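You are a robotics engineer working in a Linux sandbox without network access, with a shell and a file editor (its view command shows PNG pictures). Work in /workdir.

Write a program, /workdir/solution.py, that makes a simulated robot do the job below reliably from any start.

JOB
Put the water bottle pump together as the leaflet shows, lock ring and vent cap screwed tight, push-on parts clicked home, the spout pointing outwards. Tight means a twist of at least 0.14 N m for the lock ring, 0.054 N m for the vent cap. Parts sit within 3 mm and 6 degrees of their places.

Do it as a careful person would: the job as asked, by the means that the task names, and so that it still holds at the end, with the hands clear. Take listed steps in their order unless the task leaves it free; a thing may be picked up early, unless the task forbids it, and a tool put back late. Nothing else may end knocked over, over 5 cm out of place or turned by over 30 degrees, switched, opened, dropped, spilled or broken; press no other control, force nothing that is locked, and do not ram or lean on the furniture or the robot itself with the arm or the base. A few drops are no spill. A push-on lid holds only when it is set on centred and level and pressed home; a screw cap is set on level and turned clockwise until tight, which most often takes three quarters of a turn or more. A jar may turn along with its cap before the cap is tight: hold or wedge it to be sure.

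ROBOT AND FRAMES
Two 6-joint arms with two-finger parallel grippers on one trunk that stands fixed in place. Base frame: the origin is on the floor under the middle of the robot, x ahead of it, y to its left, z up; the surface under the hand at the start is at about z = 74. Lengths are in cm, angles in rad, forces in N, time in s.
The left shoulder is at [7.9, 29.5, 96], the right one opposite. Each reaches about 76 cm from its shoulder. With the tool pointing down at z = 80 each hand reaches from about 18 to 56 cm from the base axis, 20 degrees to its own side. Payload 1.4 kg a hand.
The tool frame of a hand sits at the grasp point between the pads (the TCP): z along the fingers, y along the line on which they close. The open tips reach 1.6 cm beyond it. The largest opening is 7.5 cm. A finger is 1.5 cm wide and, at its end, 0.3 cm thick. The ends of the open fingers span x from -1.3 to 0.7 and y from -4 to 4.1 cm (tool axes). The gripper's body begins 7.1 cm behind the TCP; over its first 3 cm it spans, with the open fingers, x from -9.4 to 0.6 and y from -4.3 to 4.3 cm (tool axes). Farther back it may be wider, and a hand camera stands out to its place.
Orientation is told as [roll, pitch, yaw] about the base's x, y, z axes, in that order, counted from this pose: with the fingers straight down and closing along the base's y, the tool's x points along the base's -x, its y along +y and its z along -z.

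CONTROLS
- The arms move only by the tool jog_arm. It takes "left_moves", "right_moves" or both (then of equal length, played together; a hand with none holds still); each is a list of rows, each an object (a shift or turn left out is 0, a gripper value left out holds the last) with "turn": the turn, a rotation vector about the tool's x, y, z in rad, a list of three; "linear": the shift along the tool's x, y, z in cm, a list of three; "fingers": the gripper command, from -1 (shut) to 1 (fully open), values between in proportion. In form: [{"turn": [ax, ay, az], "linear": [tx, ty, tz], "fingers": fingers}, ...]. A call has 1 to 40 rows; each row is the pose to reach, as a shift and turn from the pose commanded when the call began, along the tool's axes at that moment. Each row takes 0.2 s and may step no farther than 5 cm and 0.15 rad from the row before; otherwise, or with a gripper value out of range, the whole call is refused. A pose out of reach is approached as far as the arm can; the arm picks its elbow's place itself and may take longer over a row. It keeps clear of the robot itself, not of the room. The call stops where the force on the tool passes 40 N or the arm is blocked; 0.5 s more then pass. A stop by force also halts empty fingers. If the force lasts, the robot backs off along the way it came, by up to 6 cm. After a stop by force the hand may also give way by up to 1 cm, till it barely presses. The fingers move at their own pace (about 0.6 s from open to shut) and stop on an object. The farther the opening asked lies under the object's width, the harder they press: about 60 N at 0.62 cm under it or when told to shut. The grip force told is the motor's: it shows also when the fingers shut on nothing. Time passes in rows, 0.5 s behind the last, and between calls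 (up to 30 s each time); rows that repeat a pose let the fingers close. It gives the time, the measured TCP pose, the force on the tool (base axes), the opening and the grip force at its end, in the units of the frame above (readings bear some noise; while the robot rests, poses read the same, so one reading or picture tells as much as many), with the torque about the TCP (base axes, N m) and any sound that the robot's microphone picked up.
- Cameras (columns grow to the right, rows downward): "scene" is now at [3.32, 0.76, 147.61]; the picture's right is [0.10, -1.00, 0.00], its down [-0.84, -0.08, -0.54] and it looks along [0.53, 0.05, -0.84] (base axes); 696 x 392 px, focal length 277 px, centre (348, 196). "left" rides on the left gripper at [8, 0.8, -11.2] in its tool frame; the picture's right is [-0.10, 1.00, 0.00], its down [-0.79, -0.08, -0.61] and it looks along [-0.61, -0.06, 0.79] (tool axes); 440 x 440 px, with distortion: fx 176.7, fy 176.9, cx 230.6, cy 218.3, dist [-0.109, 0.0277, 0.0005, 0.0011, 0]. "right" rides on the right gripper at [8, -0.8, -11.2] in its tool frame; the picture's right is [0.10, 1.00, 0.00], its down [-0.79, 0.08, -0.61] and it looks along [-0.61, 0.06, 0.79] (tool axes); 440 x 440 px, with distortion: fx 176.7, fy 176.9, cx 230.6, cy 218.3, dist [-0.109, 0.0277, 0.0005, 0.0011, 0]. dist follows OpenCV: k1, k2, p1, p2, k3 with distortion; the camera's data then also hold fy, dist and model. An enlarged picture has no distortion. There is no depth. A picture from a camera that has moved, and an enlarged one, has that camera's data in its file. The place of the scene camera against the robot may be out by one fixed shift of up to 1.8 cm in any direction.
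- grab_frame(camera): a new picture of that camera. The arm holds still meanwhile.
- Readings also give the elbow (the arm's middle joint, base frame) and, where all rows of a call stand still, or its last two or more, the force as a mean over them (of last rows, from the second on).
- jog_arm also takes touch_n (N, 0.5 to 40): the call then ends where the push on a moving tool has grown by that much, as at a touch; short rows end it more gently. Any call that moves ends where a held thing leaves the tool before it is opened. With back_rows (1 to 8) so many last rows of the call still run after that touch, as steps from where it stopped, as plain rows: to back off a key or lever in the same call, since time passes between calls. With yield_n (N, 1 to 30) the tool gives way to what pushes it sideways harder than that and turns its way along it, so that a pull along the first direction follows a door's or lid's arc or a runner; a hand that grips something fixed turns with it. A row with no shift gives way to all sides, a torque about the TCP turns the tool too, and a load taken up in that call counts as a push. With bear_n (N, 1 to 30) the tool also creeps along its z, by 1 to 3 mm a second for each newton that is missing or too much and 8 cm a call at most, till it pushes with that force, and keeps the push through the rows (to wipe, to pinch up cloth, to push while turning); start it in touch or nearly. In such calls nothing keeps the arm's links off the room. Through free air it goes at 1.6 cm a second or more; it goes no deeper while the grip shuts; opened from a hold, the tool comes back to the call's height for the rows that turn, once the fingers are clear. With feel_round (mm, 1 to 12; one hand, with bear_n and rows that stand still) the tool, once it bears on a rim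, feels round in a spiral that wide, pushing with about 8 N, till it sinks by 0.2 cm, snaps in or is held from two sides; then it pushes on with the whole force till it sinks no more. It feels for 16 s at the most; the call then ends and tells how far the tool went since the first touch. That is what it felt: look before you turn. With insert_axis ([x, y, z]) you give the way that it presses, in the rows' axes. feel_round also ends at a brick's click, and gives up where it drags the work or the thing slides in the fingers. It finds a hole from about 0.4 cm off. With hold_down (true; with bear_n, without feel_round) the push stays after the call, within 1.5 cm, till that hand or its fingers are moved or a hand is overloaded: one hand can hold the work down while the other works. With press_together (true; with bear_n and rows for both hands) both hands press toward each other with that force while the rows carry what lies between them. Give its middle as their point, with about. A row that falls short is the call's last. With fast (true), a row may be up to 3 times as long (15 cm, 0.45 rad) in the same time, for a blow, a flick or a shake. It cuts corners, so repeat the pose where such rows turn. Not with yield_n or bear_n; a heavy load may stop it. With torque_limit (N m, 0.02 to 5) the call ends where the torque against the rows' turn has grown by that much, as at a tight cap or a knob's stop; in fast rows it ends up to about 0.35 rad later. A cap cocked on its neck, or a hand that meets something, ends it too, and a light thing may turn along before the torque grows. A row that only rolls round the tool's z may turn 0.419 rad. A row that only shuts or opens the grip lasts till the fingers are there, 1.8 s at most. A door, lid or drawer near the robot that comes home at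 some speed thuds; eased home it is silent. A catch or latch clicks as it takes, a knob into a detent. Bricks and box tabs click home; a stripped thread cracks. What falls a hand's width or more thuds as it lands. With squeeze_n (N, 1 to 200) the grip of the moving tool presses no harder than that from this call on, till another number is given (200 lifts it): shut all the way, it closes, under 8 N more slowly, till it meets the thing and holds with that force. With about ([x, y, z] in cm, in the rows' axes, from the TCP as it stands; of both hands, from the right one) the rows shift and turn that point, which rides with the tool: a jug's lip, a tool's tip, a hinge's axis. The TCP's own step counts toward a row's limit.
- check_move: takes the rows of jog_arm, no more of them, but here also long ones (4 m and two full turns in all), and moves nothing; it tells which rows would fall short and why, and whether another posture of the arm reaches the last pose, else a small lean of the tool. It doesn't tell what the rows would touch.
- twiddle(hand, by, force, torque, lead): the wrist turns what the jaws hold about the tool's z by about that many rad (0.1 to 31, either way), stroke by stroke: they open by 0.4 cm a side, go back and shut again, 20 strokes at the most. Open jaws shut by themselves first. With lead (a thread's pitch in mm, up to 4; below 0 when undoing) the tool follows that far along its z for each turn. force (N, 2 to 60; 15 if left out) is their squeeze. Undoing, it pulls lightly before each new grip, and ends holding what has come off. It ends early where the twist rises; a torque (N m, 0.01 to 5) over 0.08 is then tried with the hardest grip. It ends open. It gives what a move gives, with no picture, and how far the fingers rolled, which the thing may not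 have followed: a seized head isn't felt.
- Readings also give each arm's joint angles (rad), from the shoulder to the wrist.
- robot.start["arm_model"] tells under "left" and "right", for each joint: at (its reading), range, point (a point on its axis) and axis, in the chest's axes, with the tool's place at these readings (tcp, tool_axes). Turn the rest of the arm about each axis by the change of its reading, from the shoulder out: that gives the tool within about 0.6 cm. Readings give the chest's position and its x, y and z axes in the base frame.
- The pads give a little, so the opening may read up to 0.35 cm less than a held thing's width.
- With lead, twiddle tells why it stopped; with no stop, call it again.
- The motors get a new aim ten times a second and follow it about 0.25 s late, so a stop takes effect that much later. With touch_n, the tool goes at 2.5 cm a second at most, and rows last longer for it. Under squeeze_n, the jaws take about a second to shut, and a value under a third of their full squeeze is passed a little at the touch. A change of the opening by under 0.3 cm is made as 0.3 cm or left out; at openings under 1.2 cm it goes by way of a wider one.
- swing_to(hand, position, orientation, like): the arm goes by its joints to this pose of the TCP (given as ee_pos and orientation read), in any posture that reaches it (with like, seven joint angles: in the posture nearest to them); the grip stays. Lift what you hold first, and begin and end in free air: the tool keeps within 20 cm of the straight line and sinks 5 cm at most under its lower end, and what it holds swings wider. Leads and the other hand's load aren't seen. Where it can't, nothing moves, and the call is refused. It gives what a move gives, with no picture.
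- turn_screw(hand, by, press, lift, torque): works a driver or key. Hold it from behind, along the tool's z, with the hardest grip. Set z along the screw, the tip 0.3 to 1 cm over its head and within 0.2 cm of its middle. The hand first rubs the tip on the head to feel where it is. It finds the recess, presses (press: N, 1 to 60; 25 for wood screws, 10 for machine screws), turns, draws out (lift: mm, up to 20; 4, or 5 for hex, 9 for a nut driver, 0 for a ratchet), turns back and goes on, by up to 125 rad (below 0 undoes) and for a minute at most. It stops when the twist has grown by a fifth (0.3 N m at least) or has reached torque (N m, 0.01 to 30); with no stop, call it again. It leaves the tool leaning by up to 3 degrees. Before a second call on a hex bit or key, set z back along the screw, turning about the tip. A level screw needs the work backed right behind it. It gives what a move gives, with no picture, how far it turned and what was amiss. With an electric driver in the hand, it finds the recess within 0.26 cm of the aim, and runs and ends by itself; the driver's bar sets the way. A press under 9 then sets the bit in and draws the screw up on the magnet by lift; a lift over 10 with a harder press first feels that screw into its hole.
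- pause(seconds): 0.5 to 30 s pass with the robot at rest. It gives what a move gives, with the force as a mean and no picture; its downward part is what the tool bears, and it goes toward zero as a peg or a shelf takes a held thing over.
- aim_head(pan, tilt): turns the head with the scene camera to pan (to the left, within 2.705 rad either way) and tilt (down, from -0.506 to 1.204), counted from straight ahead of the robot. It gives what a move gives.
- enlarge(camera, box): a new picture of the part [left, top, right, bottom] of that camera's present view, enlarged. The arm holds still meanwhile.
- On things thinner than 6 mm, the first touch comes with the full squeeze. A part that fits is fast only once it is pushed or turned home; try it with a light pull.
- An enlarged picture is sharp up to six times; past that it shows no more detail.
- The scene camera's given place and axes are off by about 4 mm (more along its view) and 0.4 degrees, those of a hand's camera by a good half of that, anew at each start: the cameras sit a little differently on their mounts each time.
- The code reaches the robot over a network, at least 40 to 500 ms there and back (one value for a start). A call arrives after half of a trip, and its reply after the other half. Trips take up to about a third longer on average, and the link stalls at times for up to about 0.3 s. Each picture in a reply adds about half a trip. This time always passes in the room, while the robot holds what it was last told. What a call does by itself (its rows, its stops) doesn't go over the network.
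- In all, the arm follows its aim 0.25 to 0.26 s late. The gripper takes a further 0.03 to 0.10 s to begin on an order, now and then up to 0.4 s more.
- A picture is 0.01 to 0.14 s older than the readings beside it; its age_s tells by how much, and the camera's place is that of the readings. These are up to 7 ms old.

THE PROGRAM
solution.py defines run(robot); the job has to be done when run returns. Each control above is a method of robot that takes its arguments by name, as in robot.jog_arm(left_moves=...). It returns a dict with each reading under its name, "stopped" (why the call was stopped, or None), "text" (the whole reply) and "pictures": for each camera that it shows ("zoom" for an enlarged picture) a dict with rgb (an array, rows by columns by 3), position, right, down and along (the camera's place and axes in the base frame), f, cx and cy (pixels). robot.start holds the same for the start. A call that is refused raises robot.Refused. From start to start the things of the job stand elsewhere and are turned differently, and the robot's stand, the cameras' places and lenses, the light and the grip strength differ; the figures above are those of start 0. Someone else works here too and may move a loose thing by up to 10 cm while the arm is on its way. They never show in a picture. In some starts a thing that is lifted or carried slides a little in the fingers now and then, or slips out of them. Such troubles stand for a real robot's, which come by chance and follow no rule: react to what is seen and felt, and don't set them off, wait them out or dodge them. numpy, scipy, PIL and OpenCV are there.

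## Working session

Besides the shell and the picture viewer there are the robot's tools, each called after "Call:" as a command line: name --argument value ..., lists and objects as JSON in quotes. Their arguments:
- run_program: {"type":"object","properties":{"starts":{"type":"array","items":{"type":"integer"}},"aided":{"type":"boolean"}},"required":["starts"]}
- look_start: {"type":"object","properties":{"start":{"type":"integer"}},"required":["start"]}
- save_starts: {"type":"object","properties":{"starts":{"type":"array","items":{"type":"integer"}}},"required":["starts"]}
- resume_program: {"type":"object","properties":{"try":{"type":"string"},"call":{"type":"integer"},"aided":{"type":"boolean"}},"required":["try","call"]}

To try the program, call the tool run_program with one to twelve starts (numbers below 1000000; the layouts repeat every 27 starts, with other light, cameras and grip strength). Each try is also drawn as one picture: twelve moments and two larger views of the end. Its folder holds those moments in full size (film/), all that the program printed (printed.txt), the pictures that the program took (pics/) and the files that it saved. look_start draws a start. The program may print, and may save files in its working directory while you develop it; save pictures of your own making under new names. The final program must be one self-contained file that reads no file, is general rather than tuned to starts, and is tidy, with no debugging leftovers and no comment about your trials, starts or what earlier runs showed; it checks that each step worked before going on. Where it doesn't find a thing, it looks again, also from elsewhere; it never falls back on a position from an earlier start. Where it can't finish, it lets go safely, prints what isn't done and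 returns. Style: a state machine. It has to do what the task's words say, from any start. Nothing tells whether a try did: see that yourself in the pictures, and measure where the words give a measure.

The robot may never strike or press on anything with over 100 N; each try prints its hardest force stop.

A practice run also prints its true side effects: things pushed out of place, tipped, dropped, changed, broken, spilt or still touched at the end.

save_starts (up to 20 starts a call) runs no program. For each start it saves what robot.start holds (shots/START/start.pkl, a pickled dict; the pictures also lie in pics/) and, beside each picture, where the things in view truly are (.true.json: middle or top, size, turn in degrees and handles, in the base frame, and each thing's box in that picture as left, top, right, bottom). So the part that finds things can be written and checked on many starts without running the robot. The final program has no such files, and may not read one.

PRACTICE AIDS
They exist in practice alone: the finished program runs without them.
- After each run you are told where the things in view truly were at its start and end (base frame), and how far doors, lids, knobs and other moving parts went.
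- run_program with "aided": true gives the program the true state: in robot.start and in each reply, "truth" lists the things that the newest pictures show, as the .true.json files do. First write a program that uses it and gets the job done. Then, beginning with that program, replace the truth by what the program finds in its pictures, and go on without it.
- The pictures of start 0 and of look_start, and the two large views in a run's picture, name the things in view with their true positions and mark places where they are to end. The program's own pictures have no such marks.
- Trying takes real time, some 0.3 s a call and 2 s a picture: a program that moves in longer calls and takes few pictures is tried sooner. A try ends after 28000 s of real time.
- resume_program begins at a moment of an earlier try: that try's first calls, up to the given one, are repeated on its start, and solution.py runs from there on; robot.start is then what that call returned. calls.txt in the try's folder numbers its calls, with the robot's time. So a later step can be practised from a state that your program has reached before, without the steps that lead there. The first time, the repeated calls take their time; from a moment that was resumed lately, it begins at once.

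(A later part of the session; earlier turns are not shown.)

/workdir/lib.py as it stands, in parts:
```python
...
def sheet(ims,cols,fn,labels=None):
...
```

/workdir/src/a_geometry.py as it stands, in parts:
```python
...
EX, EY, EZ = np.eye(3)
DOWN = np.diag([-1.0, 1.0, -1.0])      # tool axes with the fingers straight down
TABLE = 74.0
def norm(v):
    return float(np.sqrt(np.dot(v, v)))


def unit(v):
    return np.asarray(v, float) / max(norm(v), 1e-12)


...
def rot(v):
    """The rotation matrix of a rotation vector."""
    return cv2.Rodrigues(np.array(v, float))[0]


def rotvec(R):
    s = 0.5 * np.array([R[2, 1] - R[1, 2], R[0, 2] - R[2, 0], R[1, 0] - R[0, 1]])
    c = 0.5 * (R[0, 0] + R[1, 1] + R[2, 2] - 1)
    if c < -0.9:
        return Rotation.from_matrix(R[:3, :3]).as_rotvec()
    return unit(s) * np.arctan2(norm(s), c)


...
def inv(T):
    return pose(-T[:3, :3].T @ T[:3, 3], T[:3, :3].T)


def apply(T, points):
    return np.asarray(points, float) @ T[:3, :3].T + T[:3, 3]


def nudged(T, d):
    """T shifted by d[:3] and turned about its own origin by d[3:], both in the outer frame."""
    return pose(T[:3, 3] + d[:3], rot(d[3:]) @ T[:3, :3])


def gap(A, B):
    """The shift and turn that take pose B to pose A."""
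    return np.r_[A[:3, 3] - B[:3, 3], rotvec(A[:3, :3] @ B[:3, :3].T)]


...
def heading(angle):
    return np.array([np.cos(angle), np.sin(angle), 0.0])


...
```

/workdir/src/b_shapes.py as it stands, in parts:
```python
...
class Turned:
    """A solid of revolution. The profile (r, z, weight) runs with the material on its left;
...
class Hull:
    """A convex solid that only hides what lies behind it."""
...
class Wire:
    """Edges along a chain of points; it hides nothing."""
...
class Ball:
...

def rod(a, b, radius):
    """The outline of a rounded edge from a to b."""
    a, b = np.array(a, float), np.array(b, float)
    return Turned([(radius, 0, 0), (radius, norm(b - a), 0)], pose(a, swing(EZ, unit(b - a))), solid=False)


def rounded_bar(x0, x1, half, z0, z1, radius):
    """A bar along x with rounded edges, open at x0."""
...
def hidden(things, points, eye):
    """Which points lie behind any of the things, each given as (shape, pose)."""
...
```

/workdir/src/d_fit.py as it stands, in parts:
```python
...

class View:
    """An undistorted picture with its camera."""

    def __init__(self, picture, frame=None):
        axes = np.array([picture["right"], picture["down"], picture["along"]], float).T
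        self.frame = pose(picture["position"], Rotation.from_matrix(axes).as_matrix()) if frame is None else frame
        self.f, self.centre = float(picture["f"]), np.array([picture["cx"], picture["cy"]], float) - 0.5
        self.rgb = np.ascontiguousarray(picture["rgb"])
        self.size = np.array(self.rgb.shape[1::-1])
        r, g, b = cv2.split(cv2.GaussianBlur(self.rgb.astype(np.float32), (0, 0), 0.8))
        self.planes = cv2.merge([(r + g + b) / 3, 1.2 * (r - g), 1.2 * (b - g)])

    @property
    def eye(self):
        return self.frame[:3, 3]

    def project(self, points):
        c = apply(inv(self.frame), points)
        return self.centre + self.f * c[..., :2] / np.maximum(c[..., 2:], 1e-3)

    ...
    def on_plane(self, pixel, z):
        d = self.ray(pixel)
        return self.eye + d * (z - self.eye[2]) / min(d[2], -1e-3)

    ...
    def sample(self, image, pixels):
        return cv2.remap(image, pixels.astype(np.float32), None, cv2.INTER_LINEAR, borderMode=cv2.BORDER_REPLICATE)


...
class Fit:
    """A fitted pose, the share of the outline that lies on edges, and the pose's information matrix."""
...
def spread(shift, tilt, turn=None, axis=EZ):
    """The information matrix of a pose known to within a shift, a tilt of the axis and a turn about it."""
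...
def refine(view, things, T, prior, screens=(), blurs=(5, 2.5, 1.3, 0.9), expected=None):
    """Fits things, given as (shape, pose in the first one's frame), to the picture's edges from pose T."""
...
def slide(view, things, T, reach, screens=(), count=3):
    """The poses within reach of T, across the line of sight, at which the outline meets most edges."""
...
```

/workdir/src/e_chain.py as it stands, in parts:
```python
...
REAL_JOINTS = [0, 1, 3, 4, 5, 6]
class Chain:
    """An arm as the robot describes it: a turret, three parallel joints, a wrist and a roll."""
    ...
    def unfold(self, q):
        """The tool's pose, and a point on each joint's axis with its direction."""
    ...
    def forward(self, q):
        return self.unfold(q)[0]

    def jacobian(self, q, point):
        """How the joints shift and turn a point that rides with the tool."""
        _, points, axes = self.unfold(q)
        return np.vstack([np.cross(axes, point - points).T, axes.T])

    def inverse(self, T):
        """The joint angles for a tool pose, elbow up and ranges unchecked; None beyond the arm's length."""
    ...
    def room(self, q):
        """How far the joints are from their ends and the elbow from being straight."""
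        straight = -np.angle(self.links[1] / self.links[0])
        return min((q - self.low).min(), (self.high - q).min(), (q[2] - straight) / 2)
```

```bash
cd /workdir; cat > src/c_parts.py <<'E'


# ---------------------------------------------------------------- the parts of the pump
# A part's frame has its origin in the middle of its foot and z up as it sits in the pump.
# The body's x runs along its outlet arm, the spout's x along its tube.

OUTLET, VENT = 5.03, -4.83
TIPPED = rot(EY * np.pi / 2)


class Kind:
    """What is known of a part beforehand.

    colour: log(red / green) and log(blue / green), less those of the table top.
    bulk: upright cylinders (x, foot, top, radius) that enclose it.
    width, hold: the grip's width, and the height of the TCP over its foot.
    seat: its place in the body's frame. entry: how far above that it first meets the pump.
    """

    def __init__(self, name, colour, shape, bulk, width, hold, seat=(0, 0, 0), entry=0.0, lying=(), round_=True):
        self.name, self.colour, self.shape, self.bulk = name, np.array(colour), shape, np.array(bulk, float)
        self.width, self.hold, self.seat, self.entry = width, hold, pose(seat), entry
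        self.lying, self.round = list(lying), round_
        rim = np.array([heading(a) for a in np.arange(12) * np.pi / 6])
        self.skin = np.vstack([r * rim + (x, 0, z) for x, z0, z1, r in bulk
                               for z in np.linspace(z0, z1, 2 + int((z1 - z0) / 1.5))])
        self.middle = (self.skin.min(0) + self.skin.max(0)) / 2
        self.radius = np.linalg.norm(self.skin - self.middle, axis=1).max()
        self.height = self.skin[:, 2].max()


def on_side(height, slope=0.0):
    return pose(height * EZ, rot(EY * slope) @ TIPPED)


def on_head(height):
    return pose(height * EZ, DOWN)


BODY = Kind(
    "pump body", (-0.165, 0.115),
    [Turned([(0, 0, 0), (3.42, 0, .5), (3.22, 2.57, 1), (2.47, 3.39, .6), (2.47, 5.68, .5), (2.4, 5.79, .5),
             (2.16, 5.79, .3), (2.09, 5.67, .7), (2.09, 3.96, .7), (.84, 3.96, .7), (.84, 5.39, 1), (.69, 5.39, .6),
             (.44, 5.08, 1), (.44, 3, 0), (0, 3, 0)]),
     Turned([(.46, 3.37, .4), (.46, 4.59, .5), (.32, 4.8, .5), (0, 4.8, 0)], pose(OUTLET * EX)),
     Turned([(.36, 3.16, .2), (.36, 4.2, .2), (.28, 4.32, .4), (0, 4.32, 0)], pose(VENT * EX), outline=0.3),
     *rounded_bar(2, 5.9, .88, 1.39, 3.37, .3), *rounded_bar(-2, -5.59, .77, 1.78, 3.16, .3)],
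    [(0, 0, 2.9, 3.4), (0, 2.9, 5.8, 2.47), (3.9, 1.4, 3.4, .9), (OUTLET, 1.4, 3.4, 1), (OUTLET, 3.4, 4.8, .46),
     (-3.8, 1.8, 3.2, .8), (VENT, 1.8, 3.2, .9), (VENT, 3.2, 4.4, .4)],
    width=4.9, hold=5.6, round_=False)
SEAL = Kind(
    "seal ring", (0.55, -0.05),
    [Turned([(1.11, 0, .5), (2, 0, .5), (2, .64, 1), (1.11, .64, 1), (1.11, 0, 0)])],
    [(0, 0, .7, 2)], width=4.0, hold=1.8, seat=(0, 0, 3.97), entry=1.82)
BALL = Kind(
    "valve ball", (-0.55, -0.08), [Ball((0, 0, .8), .8)],
    [(0, 0, 1.6, .8)], width=1.6, hold=1.95, seat=(0, 0, 5.01))
DISH = Kind(
    "dish", (-0.17, 0.11),
    [Turned([(0, 0, 0), (1.9, 0, 0), (2.7, .92, .7), (2.6, 1.05, .7), (0, .4, 0)], outline=0)],
    [(0, 0, 1.05, 2.7)], width=5.4, hold=2.0)
CAGE = Kind(
    "valve cage", (-0.02, -0.57),
    [Turned([(.9, 0, 0), (1.29, 0, .6), (1.29, .8, .4), (1.2, .81, 0), (1.2, 2.19, 0), (1.29, 2.2, .4),
             (1.29, 2.5, .3), (1.2, 2.6, .8), (0, 2.6, 0)])],
    [(0, 0, 2.6, 1.3)], width=2.58, hold=2.95, seat=(0, 0, 4.7), entry=0.9, lying=[on_side(1.29), on_head(2.6)])
BELLOWS = Kind(
    "bellows", (-0.28, 0.225),
    [Turned([(0, 0, 0), (2.01, 0, .5), (2.01, .96, 1), (1.3, .97, 0),
             *[corner for i in range(6) for corner in ((1.3, 1.13 + .81 * i, 0), (1.86, 1.535 + .81 * i, .6))],
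             (1.59, 5.99, .5), (.9, 6.2, .6), (.9, 7, .8), (.72, 7.2, .6), (0, 7.2, 0)])],
    [(0, 0, 1, 2.02), (0, 1, 6, 1.86), (0, 6, 7.2, .9)],
    width=3.7, hold=3.7, seat=(0, 0, 4.7), entry=1.1, lying=[on_side(2.03, 0.035)])
RING = Kind(
    "lock ring", (0.11, 0.52),
    [Turned([(2.5, 0, 0), (2.9, 0, .5), (2.9, 1.78, 0), (2.835, 1.88, 1), (1.91, 1.88, 1), (1.91, 1.55, .5),
             (2.5, 1.54, 0), (2.5, 0, 0)], outline=0.6)],
    [(0, 0, 1.9, 2.9)], width=5.8, hold=2.15, seat=(0, 0, 4.3), entry=1.5, lying=[on_side(2.9), on_head(1.88)])
CAP = Kind(
    "vent cap", (0.23, -0.37),
    [Turned([(0, 0, 0), (1.1, 0, .5), (1.1, 1.5, 0), (1.05, 1.6, 1), (0, 1.6, 0)], outline=0.6)],
    [(0, 0, 1.6, 1.1)], width=2.2, hold=2.05, seat=(VENT, 0, 3.2), entry=1.15, lying=[on_side(1.1), on_head(1.6)])
PIPE = Kind(
    "riser pipe", (-0.17, 0.12),
    [Turned([(0, 1.4, 0), (.49, 1.39, 0), (.49, .1, .4), (.6, 0, .5), (.955, 0, 1), (.955, 1.6, .6), (.705, 1.8, .8),
             (.705, 4.8, .8), (.465, 4.81, .3), (.465, 5.8, .4), (.31, 6, .6), (0, 6, 0)])],
    [(0, 0, 1.7, .96), (0, 1.7, 4.8, .71), (0, 4.8, 6, .47)],
    width=1.41, hold=4.3, seat=(OUTLET, 0, 3.38), entry=1.42, lying=[on_side(1.08, 0.078)])
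SPOUT = Kind(
    "spout", (-0.45, 0.42),
    [Turned([(0, 1.4, 0), (.48, 1.39, 0), (.48, .15, .3), (.62, 0, .5), (.955, 0, 1), (.955, 2.62, .6),
             (.71, 2.82, .5), (0, 2.82, 0)]),
     Turned([(.5, 0, 0), (.5, 6.05, 0)], pose(2.02 * EZ, TIPPED)),
     Turned([(0, 0, 0), (.52, 0, 1), (.61, 2.38, .3), (.44, 2.64, .5), (0, 2.64, 0)], pose(6.05 * EX))],
    [(0, 0, 2.82, .96), (1.7, 1.5, 2.5, .5), (3, 1.5, 2.5, .5), (4.4, 1.5, 2.5, .5), (6.05, 0, 2.64, .6)],
    width=1.91, hold=2.3, seat=(OUTLET, 0, 8.18), entry=1.2, round_=False,
    lying=[pose(0.955 * EZ, rot(EY * 0.057) @ rot(EX * s * np.pi / 2)) for s in (1, -1)])
TOP = Kind(
    "press top", (-0.62, 0.485),
    [Turned([(0, 0, 0), (2.6, 0, .6), (2.6, 1.5, 1), (2.1, 1.95, .6), (.85, 1.95, 1), (.68, 1.95, 1), (.28, 1.95, 1),
             (0, 1.95, 0)])],
    [(0, 0, 1.95, 2.6)], width=5.2, hold=1.9, seat=(0, 0, 10.9), entry=1.0, lying=[on_side(2.6), on_head(1.95)])
STEPS = [SEAL, BALL, CAGE, BELLOWS, RING, CAP, PIPE, SPOUT, TOP]


# ---------------------------------------------------------------- the hand, in its tool frame

OPENING = 7.5
TIP = 1.6
FINGER = np.array([(1.45, -0.55, 0.3), (0.4, -1.5, 0.48), (-1.25, -2.8, 0.76), (-3, -5.2, 1.4), (-4.4, -7.5, 1.95),
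                   (-5.4, -9.4, 2.35), (-6.5, -9.4, 2.35)])     # z, far edge in x, thickness
FINGER_EDGE = 0.7                                               # the edge on the camera's side
FINGERTIPS = [Wire([(-2.74, s * 3.8, -1.23), (-.52, s * 3.75, 1.37), (.64, s * 3.75, 1.37), (.64, s * 4.01, 1.37),
                    (.64, s * 4.49, -1.25), (.64, s * 5.17, -3.2)]) for s in (-1, 1)]
FINGER_HULLS = {s: [Hull([(x, s * y, z + 0.05) for z, far, thick in rows for x in (far - 0.07, FINGER_EDGE + 0.03)
                          for y in (-0.05, thick + 0.07)]) for rows in (FINGER[:3], FINGER[2:])] for s in (-1, 1)}
PALM = [Hull([(x, y, z) for x in (-9.4, 0.7) for y in (-4.2, 4.2) for z in (-8.5, -6.1)])]
FINGER_BEADS = np.array([(x, t / 2, min(z + 0.15, TIP - t / 2), t / 2) for z, far, t in FINGER[:-1]
                         for x in np.linspace(far + t / 2, FINGER_EDGE - t / 2, 2 + int(-far / 1.3))])
HAND_BEADS = np.array([*[(x, y, -7.4, 1.3) for x in (-8.2, -5.7, -3.2, -0.6) for y in (-3, 0, 3)],
                       (-4.4, 0, -10.5, 3.2), (-4.4, 0, -13.5, 3.2), (-8.2, 0, -9.5, 1.5), (-4.4, 0, -16.6, 4.2),
                       (1, 0, -11, 0.7), (3, 0, -11, 0.7), (5, 0, -11, 0.7)])
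E
python - <<'E'
s=open('/workdir/src/b_shapes.py').read()
s=s.replace('''def rod(a, b, radius):''','''class Beads:
    """Spheres (x, y, z, radius) that only hide what lies behind them."""

    def __init__(self, beads):
        self.beads = beads

    def hides(self, points, eye):
        d, m = points - eye, self.beads[:, :3] - eye
        length, along = (d * d).sum(1)[:, None], d @ m.T
        t = np.clip(along / length, 0, 1)
        return ((m * m).sum(1) - 2 * t * along + t * t * length < self.beads[:, 3] ** 2).any(1)


def rod(a, b, radius):''')
open('/workdir/src/b_shapes.py','w').write(s)
E
cat > src/f_belief.py <<'E'


# ---------------------------------------------------------------- what is believed about the scene

def lever(origin, point):
    """How a shift and a turn about origin appear at point."""
    x, y, z = point - origin
    A = np.eye(6)
    A[:3, 3:] = [[0, z, -y], [-z, 0, x], [y, -x, 0]]
    return A


def twice(R):
    A = np.zeros((6, 6))
    A[:3, :3] = A[3:, 3:] = R
    return A


def variance(*sigmas):
    return np.diag(np.square(np.hstack(sigmas)))


class Belief:
    """A Kalman filter over the errors of the arms, the scene camera and the parts' poses.

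    Each owner of errors has correct(step), and terms(point), which tells how they move that point."""

    def __init__(self):
        self.slots, self.cov = {}, np.zeros((0, 0))

    def start(self, owner, cov):
        if owner not in self.slots:
            self.slots[owner] = np.arange(len(cov)) + len(self.cov)
            self.cov = np.pad(self.cov, (0, len(cov)))
        self.fade(owner, np.zeros(len(cov)), cov)

    def fade(self, owner, keep, noise):
        slot = self.slots[owner]
        self.cov[slot] *= keep[:, None]
        self.cov[:, slot] *= keep
        self.cov[np.ix_(slot, slot)] += noise

    def rows(self, thing, against, point):
        """How all errors show in the pose of one thing against another."""
        H = np.zeros((6, len(self.cov)))
        for sign, source in ((1, thing), (-1, against)):
            for owner, block in source.terms(point):
                H[:, self.slots[owner]] += sign * block
        return H

    def update(self, H, info, pull):
        """Takes in a measurement, given by its information matrix and that times its residual."""
        PH = self.cov @ H.T
        gain = PH @ np.linalg.inv(np.eye(6) + info @ H @ PH)
        step = gain @ pull
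        self.cov -= gain @ info @ PH.T
        self.cov = (self.cov + self.cov.T) / 2
        for owner, slot in self.slots.items():
            owner.correct(step[slot])


class Part:
    """A part and its pose: on the table, or in the frame of the hand or the body that carries it."""

    def __init__(self, kind, belief):
        self.kind, self.belief = kind, belief
        self.local, self.parent, self.fitted = None, None, []

    @property
    def pose(self):
        return self.local if self.parent is None else self.parent.pose @ self.local

    @property
    def middle(self):
        return apply(self.pose, self.kind.middle)

    @property
    def upright(self):
        return self.pose[2, 2] > 0.97

    def put(self, T, parent, cov):
        self.parent, self.local = parent, T if parent is None else inv(parent.pose) @ T
        self.belief.start(self, cov)

    def rest(self, T, within=0.3):
        """Stands or lies on the table at about T."""
        exact = 0.003 if abs(T[2, 2]) > 0.97 else 0.02
        self.put(T, None, variance(within, within, 3 * exact + 0.02, exact, exact, min(within / 5, 0.3)))

    def loosen(self, cov):
        self.belief.fade(self, np.ones(6), cov)

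    def correct(self, step):
        self.local = nudged(self.local, step)

    def terms(self, point):
        block = lever(self.pose[:3, 3], point)
        if self.parent is None:
            return [(self, block)]
        return [(self, block @ twice(self.parent.pose[:3, :3])), *self.parent.terms(point)]

    def members(self):
        """Its kind and the kinds of the parts fitted to it, with their poses in its frame."""
        return [(self.kind, np.eye(4))] + [(part.kind, part.local) for part in self.fitted]

    def shapes(self):
        return [(kind.shape, at) for kind, at in self.members()]

    def skin(self):
        return np.vstack([apply(at, kind.skin) for kind, at in self.members()])

    def columns(self):
        """Upright columns (x, y, radius, top) that cover it."""
        T = self.pose
        if not self.upright:
            p = apply(T, self.skin())
            return np.c_[p[:, :2], np.full(len(p), 0.2), p[:, 2]]
        tops = np.vstack([np.c_[apply(T @ at, np.c_[k.bulk[:, 0], 0 * k.bulk[:, 0], k.bulk[:, 2]]), k.bulk[:, 3]]
                          for k, at in self.members()])
        return tops[:, [0, 1, 3, 2]]
E
cat > src/g_arm.py <<'E'


# ---------------------------------------------------------------- moving an arm
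# The joints are soft springs with friction: a joint comes to rest a lag short of its aim.
# All moves are therefore made in joint space, with the aim led by that lag.

STIFFNESS = np.array([80, 80, 80, 10, 10, 10]) * 100.0          # N cm / rad
RUN_UP = np.array([0.008, 0.02, 0.016, 0.025, 0.025, 0.025])    # a joint is set finely from this far back
HOVER = 0.03                                                    # the shoulder's turn for the last descent
SLACK = np.array([0.0008, 0.0008, 0.001, 0.002, 0.002, 0.002])


class Setback(Exception):
    """Something didn't go as planned, and the step has to be taken up again."""


class Link:
    """The robot; every reply updates both arms."""

    def __init__(self, robot):
        self.robot, self.arms, self.heard = robot, [], ""

    def call(self, name, **arguments):
        reply = getattr(self.robot, name)(**arguments)
        if "left_ee_pos" in reply:
            self.heard += reply["text"]
            for arm in self.arms:
                arm.read(reply)
        return reply


class Arm:
    """An arm with its gripper and camera. q are the joints as read, aim as commanded, pose is the true tool pose."""

    def __init__(self, link, side, belief):
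        start = link.robot.start
        self.link, self.side, self.belief, self.chain = link, side, belief, Chain(start, side)
        self.sign = 1 if side == "left" else -1
        self.way = np.array([1, 1, 1, -1, 1, 1])
        self.lag = np.array([[7, 29, 11, 25, 20, 15], [7, 29, 23, 25, 20, 15]]) / 1000
        # Joint offsets, backlash, sag, passing slack, the base's pose and the tool's.
        self.errors = np.r_[np.zeros(6), [-0.002, -0.001, -0.001, -0.004, -0.004, -0.004], np.zeros(21)]
        belief.start(self, variance([0.03] * 6, [0.002] * 6, [0.006] * 3, SLACK, [0.4] * 3, [0.008] * 3,
                                    [0.25] * 3, [0.006] * 3))
        self.q = self.aim = np.array(start[side + "_joint angles"])[REAL_JOINTS]
        self.read(start)
        self.aim, self.load, self.mount_error = self.q.copy(), None, np.eye(4)
        self.lens = {key: value for key, value in start["pictures"][side].items() if key != "rgb"}
        self.mount = inv(self.reading) @ camera_frame(self.lens)
        self.home = np.array([-0.35, -0.15, 1.75, 1.2, np.pi / 2, 0])
        link.arms.append(self)

    # ------------------------------------------------------------ where it is

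    def read(self, reply):
        def own(name):
            return np.array(reply[f"{self.side}_{name}"], float)
        self.reading = pose(own("ee_pos"), Rotation.from_euler("xyz", own("orientation")).as_matrix() @ DOWN)
        q = self.chain.inverse(self.reading)
        coarse = own("joint angles")[REAL_JOINTS]
        q = coarse if q is None or abs(q - coarse).max() > 0.02 else q
        keep = np.ones(len(self.errors))
        keep[15:21] = np.exp(-np.sqrt(abs(q - self.q)))
        self.errors *= keep
        self.belief.fade(self, keep, variance(np.zeros(15), SLACK * np.sqrt(1 - keep[15:21] ** 2), np.zeros(12)))
        self.q, self.width, self.grip_force = q, float(own("width")), float(own("grip_force"))
        self.wrench = np.r_[own("ft_force"), 100 * own("ft_torque")]

    def joint_terms(self, q, play):
        """How the first 21 errors turn the joints."""
        pitch = np.cumsum(q[1:4])
        arms = np.sin(pitch + np.angle(self.chain.links)) * (1, 1, 0.8)
        sag = np.zeros((6, 3))
        sag[1:4] = np.diag(np.cumsum(arms[::-1])[::-1])
        return np.c_[np.eye(6), np.diag(play), sag, np.eye(6)]

    def ends(self):
        base = pose(self.chain.points[0])
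        return nudged(base, self.errors[21:27]) @ inv(base), nudged(np.eye(4), self.errors[27:])

    @property
    def play(self):
        return np.tanh((self.aim - self.q) / 0.006)

    def pose_at(self, q, play=None):
        base, tool = self.ends()
        return base @ self.chain.forward(q + self.joint_terms(q, self.way if play is None else play) @ self.errors[:21]) @ tool

    @property
    def pose(self):
        return self.pose_at(self.q, self.play)

    def joints_for(self, T, room=0.06):
        """The joints, as read, that put the tool at T; None if it can't get there."""
        base, tool = self.ends()
        q = self.chain.inverse(inv(base) @ T @ inv(tool))
        if q is not None:
            q = q - self.joint_terms(q, self.way) @ self.errors[:21]
            if self.chain.room(q) >= room:
                return q
        return None

    def terms(self, point):
        T = self.pose
        joints = self.chain.jacobian(self.q + self.errors[:6], point) @ self.joint_terms(self.q, self.play)
        return [(self, np.c_[joints, lever(self.chain.points[0], point), lever(T[:3, 3], point) @ twice(T[:3, :3])])]

    def correct(self, step):
        self.errors += step

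    def beads(self, q=None, width=None, own_view=False):
        """Spheres that cover the arm: the fingers first, then the hand and the links."""
        q, width = self.q if q is None else q, self.width if width is None else width
        T, points, _ = self.chain.unfold(q + self.joint_terms(q, self.way) @ self.errors[:21])
        base, tool = self.ends()
        fingers = FINGER_BEADS + (0, width / 2, 0, 0)
        lens = np.zeros((0, 4)) if own_view else [np.r_[self.mount[:3, 3], 1.8]]
        hand = np.vstack([fingers, fingers * (1, -1, 1, 1), HAND_BEADS, lens])
        links = [np.r_[points[i] + s * (points[i + 1] - points[i]), 4.2] for i in (1, 2) for s in (0.25, 0.5, 0.75, 1)]
        links = np.array([*links, np.r_[points[4], 3.8]])
        return np.vstack([np.c_[apply(base @ T @ tool, hand[:, :3]), hand[:, 3]],
                          np.c_[apply(base, links[:, :3]), links[:, 3]]])

    def screens(self, own_view):
        """The arm as shapes that hide things from a camera."""
        T = self.pose
        rest = self.beads(own_view=own_view)[2 * len(FINGER_BEADS) + 12:]
        return [*[(FINGER_HULLS[s], T @ pose(s * self.width / 2 * EY)) for s in (-1, 1)], (PALM, T),
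                ([Beads(rest)], np.eye(4))]

    # ------------------------------------------------------------ commands

    def send(self, aims, width=None, **options):
        """Takes the aim through these joint angles, a row or more for each. Tells why it stopped, if it did."""
        path, last = [], self.aim
        for aim in aims:
            step = gap(self.chain.forward(aim), self.chain.forward(last))
            count = 1 + int(max(norm(step[:3]) / 3.6, norm(step[3:]) / 0.125, abs(aim - last).max() / 0.14))
            path += [last + (aim - last) * (i + 1) / count for i in range(count)]
            last = aim
        fingers = {} if width is None else {"fingers": float(np.clip(2 * width / OPENING - 1, -1, 1))}
        for first in range(0, len(path), 40):
            back = inv(self.chain.forward(self.aim))
            poses = [back @ self.chain.forward(aim) for aim in path[first:first + 40]]
            rows = [{"linear": T[:3, 3].tolist(), "turn": rotvec(T[:3, :3]).tolist(), **fingers} for T in poses]
            self.aim = path[first:first + 40][-1].copy()
            reply = self.link.call("jog_arm", **{self.side + "_moves": rows}, **options)
            trouble = reply["stopped"] or ("out of reach" if "out of reach" in reply["text"] else None)
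            if trouble:
                self.aim = self.q + self.chain.jacobian(self.q, self.reading[:3, 3]).T @ self.wrench / STIFFNESS
                return trouble
        return None

    def run(self, aims, width=None, **options):
        trouble = self.send(aims, width, **options)
        if trouble:
            raise Setback(f"the {self.side} arm stopped: {trouble}")

    def lead(self, way):
        """The lag of each joint when it goes that way."""
        return np.where(way > 0, self.lag[1], -self.lag[0]) * (way != 0)

    def learn_lag(self, way, rate):
        for j in np.flatnonzero(way):
            seen = np.clip((self.aim[j] - self.q[j]) * way[j], -0.01, 0.07)
            self.lag[int(way[j] > 0), j] += rate * (seen - self.lag[int(way[j] > 0), j])

    def follow(self, path, width=None, **options):
        """Takes the joints themselves through these angles."""
        aims, last, way, lead = [], self.q, np.zeros(6), self.aim - self.q
        for q in path:
            going = abs(q - last) > 0.002
            way = np.where(going, np.sign(q - last), way)
            lead = np.where(going, self.lead(way), lead)
            if abs(q - last).max() > 0.12:
                aims.append(last + lead + 0.15 * (q - last))
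            aims.append(q + lead)
            last = q
        self.run(aims, width, **options)

    def line(self, T, step=1.2):
        """The joints along the straight way from here to T; None if part of it is out of reach."""
        here = self.pose
        d = gap(T, here)
        count = 1 + int(max(norm(d[:3]) / step, norm(d[3:]) / 0.1))
        path = [self.joints_for(nudged(here, d * (i + 1) / count), room=0.03) for i in range(count)]
        return None if any(q is None for q in path) else path

    def slide_to(self, T, width=None, step=1.2, **options):
        path = self.line(T, step)
        if path is None:
            raise Setback(f"the {self.side} arm can't go straight there")
        self.follow(path, width, **options)

    def set_joints(self, target, chosen):
        """Sets the chosen joints finely: each steps back and comes up from its usual side."""
        way = self.way * chosen
        behind = (target - self.q) * way > RUN_UP
        back = np.where(chosen, target - way * RUN_UP + self.lead(np.where(behind, way, -way)), self.aim)
        end = np.where(chosen, target + self.lead(way), self.aim)
        self.run([back, back, back, (back + end) / 2, end])
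        self.learn_lag(way, 0.7)

    def nearest(self, T, point, chosen, weights):
        """The joints that come nearest to T when only the chosen ones turn, and the weighted miss at point."""
        local, q = apply(inv(T), point), self.q.copy()
        play = np.where(chosen, self.way, self.play)
        for _ in range(4):
            here = self.pose_at(q, play)
            miss = weights * np.r_[point - apply(here, local), gap(T, here)[3:]]
            J = weights[:, None] * self.chain.jacobian(q + self.errors[:6], apply(here, local))[:, chosen]
            q[chosen] += np.linalg.lstsq(J, miss, rcond=None)[0]
        return q, miss

    def hover(self, T, point, within=0.08, tilt=0.02, turn=0.05, height=HOVER):
        """Stands so that the shoulder alone, coming down, takes the tool to T. Tells if it had to move."""
        weights = 1 / np.array([within, within, within, tilt, tilt, turn])
        for attempt in range(7):
            for joints, enough in (([1], 1.0), ([0, 1, 3], 0.7), ([0, 1, 3, 4, 5], 0.7), (range(6), np.inf)):
                chosen = np.isin(range(6), joints)
                q, miss = self.nearest(T, point, chosen, weights)
                if max(norm(miss[:3]), norm(miss[3:5]), abs(miss[5])) < enough * (1 + 0.1 * attempt):
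                    break
            q[1] -= height
            chosen &= abs(q - self.q) > 0.0004
            chosen[1] = abs(q[1] - self.q[1]) > 0.3 * height
            if not chosen.any():
                return attempt > 0
            self.set_joints(q, chosen)
        return True

    def descend(self, T, point):
        """Comes down from hovering, by the shoulder alone, till point is at its height."""
        shoulder = np.arange(6) == 1
        q, _ = self.nearest(T, point, shoulder, np.array([0, 0, 1, 0, 0, 0]))
        end = np.where(shoulder, q + self.lead(self.way), self.aim)
        self.run([(self.aim + end) / 2, end])

    def open(self, width):
        self.run([self.aim] * 2, min(width, OPENING))

    def shut(self, force):
        self.run([self.aim] * 3, 0, squeeze_n=force)
E
python - <<'E'
s=open('/workdir/src/d_fit.py').read()
s=s.replace('''class View:
    """An undistorted picture with its camera."""

    def __init__(self, picture, frame=None):
        axes = np.array([picture["right"], picture["down"], picture["along"]], float).T
        self.frame = pose(picture["position"], Rotation.from_matrix(axes).as_matrix()) if frame is None else frame
''','''def camera_frame(picture):
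    axes = np.array([picture["right"], picture["down"], picture["along"]], float).T
    return pose(picture["position"], Rotation.from_matrix(axes).as_matrix())


class View:
    """An undistorted picture with its camera."""

    def __init__(self, picture):
        self.frame = self.told = camera_frame(picture)
''')
open('/workdir/src/d_fit.py','w').write(s)
E
python - <<'E'
from lib import *
st=pickle.load(open('/workdir/shots/0/start.pkl','rb'))
class R: start=st
b=Belief(); L=Link(R); a=Arm(L,'left',b); r=Arm(L,'right',b)
print(a.pose_at(a.home), r.pose_at(r.home)[:3,3], len(a.beads()), a.beads(a.home)[:,2].min(), a.lens.keys(), st['pictures']['scene'].keys())
print(st['text'][:1500])
E
```

```text
[[ -0.886  -0.34    0.314  30.953]
 [ -0.321   0.94    0.111  39.131]
 [ -0.333  -0.002  -0.943 103.3  ]
 [  0.      0.      0.      1.   ]] [ 30.949 -39.088 103.301] 91 101.74096861346477 dict_keys(['position', 'right', 'down', 'along', 'f', 'cx', 'cy', 'fy', 'dist', 'model', 'age_s']) dict_keys(['position', 'right', 'down', 'along', 'f', 'cx', 'cy', 'age_s', 'rgb'])
time_s: 0.0
left_ee_pos: [32.7, 22.73, 97.3]
left_orientation: [0.005, -0.017, -0.01]
left_ft_force: [0.6, -0.1, 0.7]
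left_ft_torque: [0.01, 0.03, -0.01]
left_width: 7.49
left_grip_force: 0.0
left_joint angles: [0.236, 0.166, 0.0, 1.672, 1.29, 1.58, 0.227]
left_elbow: [12.19, 28.51, 122.01]
right_ee_pos: [28.02, -43.33, 96.93]
right_orientation: [-0.005, 0.026, -0.014]
right_ft_force: [0.0, -0.1, -1.2]
right_ft_torque: [0.0, 0.02, -0.02]
right_width: 7.49
right_grip_force: 0.0
right_joint angles: [-0.459, 0.112, 0.0, 1.756, 1.295, 1.587, -0.445]
right_elbow: [10.42, -32.21, 122.21]
chest position: [0.02, 0.02, 95.99]
chest axes: [[1.0, 0.0, 0.0], [0.0, 1.0, 0.0], [0.0, 0.0, 1.0]]
head pan, tilt: [0.096, 1.005]
```

```bash
cd /workdir; cat > src/h_sight.py <<'E'


# ---------------------------------------------------------------- seeing

class Head:
    """The scene camera."""

    side = "scene"

    def __init__(self, link, belief):
        link.call("aim_head", pan=0.0, tilt=1.03)
        self.lens = {k: v for k, v in link.call("grab_frame", camera="scene")["pictures"]["scene"].items() if k != "rgb"}
        self.errors = np.zeros(6)
        belief.start(self, variance([1.0] * 3, [0.007] * 3))

    def believed(self, told=None):
        return nudged(camera_frame(self.lens) if told is None else told, self.errors)

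    def terms(self, point):
        return [(self, lever(self.believed()[:3, 3], point))]

    def correct(self, step):
        self.errors += step


def tints(rgb):
    """log(red / green), log(blue / green) and log brightness of each pixel."""
    logs = np.log(cv2.GaussianBlur(rgb.astype(np.float32), (0, 0), 0.6) + 8)
    return np.dstack([logs[..., 0] - logs[..., 1], logs[..., 2] - logs[..., 1], logs.max(2)])


class Table:
    """The table top in a picture of the scene camera: its colour, its near edge and what stands tall on it."""

    CELL = 0.5
    TALL = 28.0

    def __init__(self, view, screens):
        x, y = np.meshgrid(np.arange(8, 100, self.CELL), np.arange(-80, 80, self.CELL), indexing="ij")
        self.cells = np.dstack([x, y, np.full_like(x, TABLE)])
        pixels = view.project(self.cells)
        coarse = hidden(screens, self.cells[::2, ::2].reshape(-1, 3), view.eye).reshape(x[::2, ::2].shape)
        covered = ndimage.binary_dilation(coarse, iterations=2).repeat(2, 0).repeat(2, 1)
        seen = view.inside(pixels) & ~covered
        top = view.sample(tints(view.rgb), pixels)
        middle = top[seen & (abs(x - 46) < 12) & (abs(y) < 36)]
        self.wood = np.median(middle[middle[:, 2] > np.percentile(middle[:, 2], 30)], axis=0)
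        top -= self.wood
        self.inward, self.edge = self.near_edge(np.exp(np.minimum(top[..., 2], 0.1)), seen & (abs(y) < 45))
        foreign = (np.hypot(top[..., 0], top[..., 1]) > 0.11) & seen & (self.inside(self.cells) > 6)
        foreign = ndimage.uniform_filter(foreign.astype(float), 5) > 0.5
        foreign = ndimage.binary_fill_holes(foreign)
        core = ndimage.distance_transform_edt(np.pad(foreign, 12, mode="edge"))[12:-12, 12:-12] * self.CELL > 5.5
        self.tall = foreign & (ndimage.distance_transform_edt(~core) * self.CELL < 8)
        self.small = foreign & ~self.tall & (top[..., 2] > -0.5)
        self.wall_distance = ndimage.distance_transform_edt(~self.tall) * self.CELL

    def near_edge(self, light, seen):
        """The innermost of the clear straight steps from dark to light, as a direction and a distance."""
        found = []
        for angle in np.radians(np.arange(-56, 57, 2)):
            d = ((self.cells[seen] @ heading(angle) + 100) / self.CELL).astype(int)
            count = np.bincount(d)
            mean = np.bincount(d, light[seen]) / np.maximum(count, 1)
            step = np.where(np.minimum(count[4:], count[:-4]) > 60, mean[4:] - mean[:-4], 0)
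            distance = (np.arange(len(step)) + 2.5) * self.CELL - 100
            step[distance > 40] = 0
            found += [(step[i], distance[i], angle) for i in np.flatnonzero(step == ndimage.maximum_filter1d(step, 7))]
        best, _, angle = max(found)
        return heading(angle), max(d for step, d, a in found if a == angle and step >= 0.6 * best)

    def inside(self, points):
        return np.asarray(points) @ self.inward - self.edge

    def from_walls(self, points):
        index = ((np.asarray(points)[..., :2] - self.cells[0, 0, :2]) / self.CELL).round().astype(int)
        index = np.clip(index, 0, np.array(self.tall.shape) - 1)
        return self.wall_distance[index[..., 0], index[..., 1]]

    def spots(self, view, kind):
        """Places on the table that have the colour of this kind of part, the likeliest first."""
        t = tints(view.rgb) - self.wood
        along = t[..., :2] @ unit(kind.colour) / norm(kind.colour)
        across = abs(t[..., :2] @ unit([kind.colour[1], -kind.colour[0]])) / norm(kind.colour)
        white = norm(kind.colour) < 0.25
        match = (along > 0.55) & (along < 1.7) & (across < 0.42 * along) & (t[..., 2] > (-0.45 if white else -1.1))
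        labels, _ = ndimage.label(ndimage.binary_closing(match, iterations=2) | match)
        found = []
        for i, box in enumerate(ndimage.find_objects(labels)):
            rows, columns = np.nonzero(labels[box] == i + 1)
            if not 4 <= len(rows) <= 2000:
                continue
            pixels = np.c_[columns + box[1].start, rows + box[0].start]
            place = view.on_plane(pixels.mean(0), TABLE + min(kind.middle[2], kind.width / 2))
            if self.inside(place) < -3 or self.from_walls(place) == 0 or place[0] > 85 or abs(place[1]) > 65:
                continue
            size = 2 * np.sqrt(np.linalg.eigvalsh(np.cov(pixels.T))[1] + 0.3) * norm(place - view.eye) / view.f
            colour = np.median(t[pixels[:, 1], pixels[:, 0], :2], axis=0)
            found.append((abs(np.log(size / (0.85 * kind.radius))) + norm(colour - kind.colour) / norm(kind.colour), place))
        return [place for miss, place in sorted(found, key=lambda f: f[0]) if miss < 1.6]


class Sight:
    """Takes pictures, fits parts to them and hands the results to the belief."""

    def __init__(self, link, belief, parts):
        self.link, self.belief, self.parts = link, belief, parts
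        self.head = Head(link, belief)
        self.table = None

    def zoom(self, camera, point=None, radius=0.0):
        """An enlarged picture round a point; without one, the camera's whole view."""
        lens = camera.lens
        size = np.array([696, 392] if camera is self.head else [440, 440])
        centre, half = size / 2, size / 2
        if point is not None:
            c = apply(inv(camera.believed()), point)
            x = c[:2] / max(c[2], 1.0)
            k1, k2 = lens.get("dist", (0, 0))[:2]
            r2 = min(x @ x, 2.0)
            half = half * np.clip(radius / norm(c) * lens["f"] / half[1], 1 / 6, 1)
            centre = np.clip(x * (1 + k1 * r2 + k2 * r2 * r2) * lens["f"] + (lens["cx"], lens["cy"]), half, size - half)
        box = np.r_[centre - half, centre + half].round().astype(int).tolist()
        view = View(self.link.call("enlarge", camera=camera.side, box=box)["pictures"]["zoom"])
        view.camera, view.frame = camera, camera.believed(view.told)
        return view

    def screens(self, camera, part=None):
        """What may hide the part from that camera."""
        screens = [screen for arm in self.link.arms for screen in arm.screens(arm is camera)]
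        for other in self.parts if part else ():
            if other is not part and other.local is not None and other not in part.fitted:
                if norm(other.middle - part.middle) < other.kind.radius + part.kind.radius + 5:
                    screens.append((other.kind.shape, other.pose))
        return screens

    def calibrate_lens(self, arm):
        """Finds how the camera sits on the hand, from the open fingertips. Tells if it saw them."""
        view = self.zoom(arm, apply(arm.pose, -0.3 * EZ), 5.0)
        view.frame = inv(arm.reading) @ view.told
        tips = [(FINGERTIPS, np.eye(4))]
        starts = [T for d in (-0.6, 0, 0.6) for T in slide(view, tips, pose(d * unit(view.eye)), 0.8, count=1)]
        fit = max((refine(view, tips, T, spread(0.3, 0.0005)) for T in starts), key=lambda f: f.score)
        if fit.score > 0.55:
            arm.mount_error = fit.T
        return fit.score > 0.55

    def freedom(self, part):
        """How far the part may have got, unseen, from where it was: a covariance in its parent's frame."""
        if part.parent is None:
            return variance(1.0, 1.0, 0, 0, 0, 0 if part.kind.round and part.upright else 0.15)
        if isinstance(part.parent, Arm):
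            return variance(0.4, 0.05, 0.4, 0.03, 0.15, 0.05)
        return variance(0.15, 0.15, 0.5, 0.08, 0.08, 0.1)

    def fit(self, view, part, reach=0.0):
        """The best fit of the part within reach of where it is believed to be."""
        view.frame = view.camera.believed(view.told)
        T, shapes, screens = part.pose, part.shapes(), self.screens(view.camera, part)
        H = self.belief.rows(part, view.camera, T[:3, 3])
        known = H @ self.belief.cov @ H.T
        turn = twice(np.eye(3) if part.parent is None else part.parent.pose[:3, :3])
        prior = np.linalg.inv(2 * known + turn @ self.freedom(part) @ turn.T + variance([0.03] * 3, [0.006] * 3))
        best = refine(view, shapes, T, prior, screens)
        reach = max(reach, 3 * np.sqrt(np.trace(known[:3, :3])))
        if best.score < 0.72:
            for start in slide(view, shapes, T, reach + 0.5, screens):
                other = refine(view, shapes, start, prior, screens, expected=T)
                best = other if other.score > best.score + 0.04 and other.count > 0.6 * best.count else best
        best.pull = (best.info + prior) @ gap(best.T, T)
        return best

    def measure(self, view, part, reach=0.0, least=0.5):
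        """Fits the part and takes the result in. Tells if the part was seen."""
        fit = self.fit(view, part, reach)
        if fit.score < least or fit.count < 25:
            return False
        sight = part.middle - view.eye
        pixel = norm(sight) / view.f
        bias = variance([0.6 * pixel] * 3, [0.006 + 0.7 * pixel / part.kind.radius] * 3)
        bias[:3, :3] += np.outer(sight, sight) * (0.002 + 0.4 * pixel / (part.kind.width / 2)) ** 2
        A = lever(part.middle, part.pose[:3, 3])
        damp = np.linalg.inv(np.eye(6) + fit.info @ A @ bias @ A.T)
        info, pull = damp @ fit.info, damp @ fit.pull
        H = self.belief.rows(part, view.camera, part.pose[:3, 3])
        surprise = pull @ np.linalg.solve(info + info @ H @ self.belief.cov @ H.T @ info + 1e-6 * np.eye(6), pull)
        if surprise > 25:
            part.loosen(self.freedom(part))
        self.belief.update(H, info, pull)
        return True

    def look(self, camera, part, reach=0.0, least=0.5):
        """One picture of one part."""
        points = apply(part.pose, part.skin())
        middle = (points.min(0) + points.max(0)) / 2
        view = self.zoom(camera, middle, np.linalg.norm(points - middle, axis=1).max() + 0.5 + reach)
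        return self.measure(view, part, reach, least)

    def survey(self):
        view = self.zoom(self.head)
        self.table = Table(view, self.screens(self.head))
        return view

    def identify(self, view, kind, place, screens):
        """The best fit of a kind of part at rest near a place."""
        view.frame = view.camera.believed(view.told)
        shapes, best = [(kind.shape, np.eye(4))], Fit(None, 0.0, 0, None)
        H = self.belief.rows(Fixed, view.camera, place)
        doubt = H @ self.belief.cov @ H.T
        rests = [np.eye(4), *kind.lying]
        for rest in rests[::-1] if kind in (PIPE, SPOUT) else rests:
            level = abs(rest[2, 2]) > 0.97
            prior = np.linalg.inv(doubt + variance(2, 2, 0.03, [0.003 if level else 0.02] * 2, 0.3))
            tries = []
            for yaw in [0] if kind.round and level else np.arange(16) * np.pi / 8:
                T = pose(R=rot(yaw * EZ)) @ rest
                T[:3, 3] += np.r_[place[:2] - apply(T, kind.middle)[:2], TABLE]
                for start in slide(view, shapes, T, 2.0, count=2 if kind.round and level else 1):
                    tries.append(refine(view, shapes, start, prior, blurs=(7, 3.5)))
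            for rough in sorted(tries, key=lambda f: -f.score)[:4]:
                fit = refine(view, shapes, rough.T, prior, screens, blurs=(3, 1.5, 1, 0.9))
                best = fit if fit.score > best.score and fit.count > 30 else best
            if best.score > 0.68 and kind is not SPOUT:
                break
        return best

    def find(self, parts):
        """Searches the table for these parts with the scene camera. Returns those it didn't find."""
        whole, views, missing = self.survey(), [], []
        screens = self.screens(self.head)
        for part in parts:
            kind = DISH if part.kind is BALL else part.kind
            taken = [p for p in self.parts if p.local is not None and p not in parts] + \
                    [p for p in parts[:parts.index(part)] if p not in missing]
            best, best_view = Fit(None, 0.52, 0, None), None
            for place in self.table.spots(whole, BALL if kind is DISH else kind)[:4]:
                if any(norm((p.middle - place)[:2]) < p.kind.radius * 0.7 for p in taken):
                    continue
                margin = (kind.radius + 1.5) / norm(place - whole.eye)
                view = next((v for v in views if v.inside(v.project(place), margin * v.f)), None)
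                if view is None:
                    view = self.zoom(self.head, place, 9.0)
                    views.append(view)
                fit = self.identify(view, kind, place, screens)
                best, best_view = (fit, view) if fit.score > best.score else (best, best_view)
                if best.score > 0.68:
                    break
            if best_view is None:
                part.local = None
                missing.append(part)
            else:
                part.rest(set_down(kind, best.T, best_view.eye), within=2.0)
                self.measure(best_view, part)
        return missing


class Fixed:
    """Anything that is known without error."""

    @staticmethod
    def terms(point):
        return []


def set_down(kind, T, eye):
    """The resting pose on the table that is nearest to T, as seen from eye."""
    rest = max([np.eye(4), *kind.lying], key=lambda r: r[2, :3] @ T[2, :3])
    R = T[:3, :3] @ rest[:3, :3].T
    down = pose(R=rot(EZ * np.arctan2(R[1, 0] - R[0, 1], R[0, 0] + R[1, 1]))) @ rest
    d = T[:3, 3] - eye
    down[:3, 3] = eye + d * (TABLE + rest[2, 3] - eye[2]) / d[2]
    return down
E
python - <<'E'
s=open('/workdir/src/g_arm.py').read()
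s=s.replace('''    def correct(self, step):
        self.errors += step
''','''    def correct(self, step):
        self.errors += step

    def believed(self, told=None):
        """Where the hand's camera truly is, given where the robot says it is."""
        return self.pose @ inv(self.mount_error) @ (self.mount if told is None else inv(self.reading) @ told)
''')
open('/workdir/src/g_arm.py','w').write(s)
E
cat > /tmp/a.py <<'E'
from lib import *
import time
ims=[]
K={k.name:k for k in [BODY,*STEPS]}
for n in range(20):
    st=pickle.load(open(f'shots/{n}/start.pkl','rb'))
    class R: start=st
    b=Belief(); L=Link(R); arms=[Arm(L,h,b) for h in('left','right')]
    v=View(st['pictures']['scene']); t0=time.time(); t=Table(v,[s for a in arms for s in a.screens(False)]); t1=time.time()
    im=v.sample(v.rgb[:,:,::-1].copy(),v.project(t.cells)); im=(255*(im/255.)**.7).astype(np.uint8)
    im[t.tall]=im[t.tall]//2+np.uint8([0,0,120]); im[t.small]=(0,255,255); im[abs(t.inside(t.cells))<.3]=(0,255,0)
    ims.append(im[::-1,::-1].copy())
    th={x['name']:x for x in json.load(open(f'shots/{n}/pics/000_scene.true.json'))['things']}
    out=[]
    for name,k in K.items():
        sp=t.spots(v,k)
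        if name not in th: out.append('.'); continue
        c=np.array(th[name]['centre']); hid=hidden([s for a in arms for s in a.screens(False)],c[None],v.eye)[0]
        d=[i for i,p in enumerate(sp) if norm((p-c)[:2])<3.5]
        out.append('h' if hid else (str(d[0]) if d else 'X')+'/%d'%len(sp))
    print(n,' '.join('%4s'%o for o in out),'%.2f %.2f'%(t1-t0,time.time()-t1))
sheet(ims,5,'tmp/a.png',list(range(20)))
E
python /tmp/a.py
```

```text
0 0/10  0/1  0/1  0/1 0/11  0/1  0/2 1/12  1/3  0/2 0.09 0.25
1    h  0/1  0/1  0/2 0/18  0/1  0/2 1/13  0/6  0/5 0.09 0.23
2 0/10  0/1  0/1    h 0/13  0/1  0/1 0/12  1/3  0/2 0.09 0.22
3  0/5  0/1  0/1  0/1  0/8  0/1    h    h  1/4  0/2 0.08 0.22
4 0/10  0/1  0/1  0/1  0/8  0/1    h 3/13    h  0/2 0.09 0.24
5  0/9  0/1    .  0/2  0/9  0/1  0/1 2/12  0/5    h 0.08 0.22
6 0/12    h  0/1    h 0/13  0/1  0/1 2/15  2/4  0/2 0.09 0.26
7  0/8  0/1  0/1  0/1  0/7  0/1  0/2 0/12  0/3  0/2 0.10 0.23
8 0/16  0/2  0/1  0/2 0/12  0/1  0/2 2/18  1/4  0/2 0.10 0.26
9    h  0/1  0/1    h 0/14    h    h    h    h  0/1 0.08 0.23
10 0/10  0/1    h    h 0/12  0/2  X/0 0/10  0/5    h 0.08 0.27
11    h  0/1    h    h 0/21  0/1  0/1 1/14  0/4  0/3 0.10 0.24
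12  0/5  0/1  0/1  0/1 0/18  0/1  0/1    h  0/2    h 0.08 0.23
13  0/9  0/1  0/1  0/1  0/8  0/1  0/1 0/14  0/4  0/3 0.09 0.23
14 0/11  0/1  0/1  0/2 0/13  0/1    h 3/16  0/3  0/2 0.09 0.25
15  0/9  0/1  0/1    h    h  0/1  0/1    h    h  0/2 0.08 0.23
16 0/11  0/1  0/1  0/1  0/6  0/1  0/1 4/10  1/3    h 0.09 0.25
17 0/14  0/1  0/1  0/2 0/14  0/1  0/2 2/15  1/3  0/2 0.09 0.23
18 0/10    h  0/1  0/1    h  0/1  1/2 0/13  0/6  0/3 0.09 0.24
19 0/11  0/1  0/1  0/2    h  0/1  0/2 1/12    h    h 0.08 0.24
```

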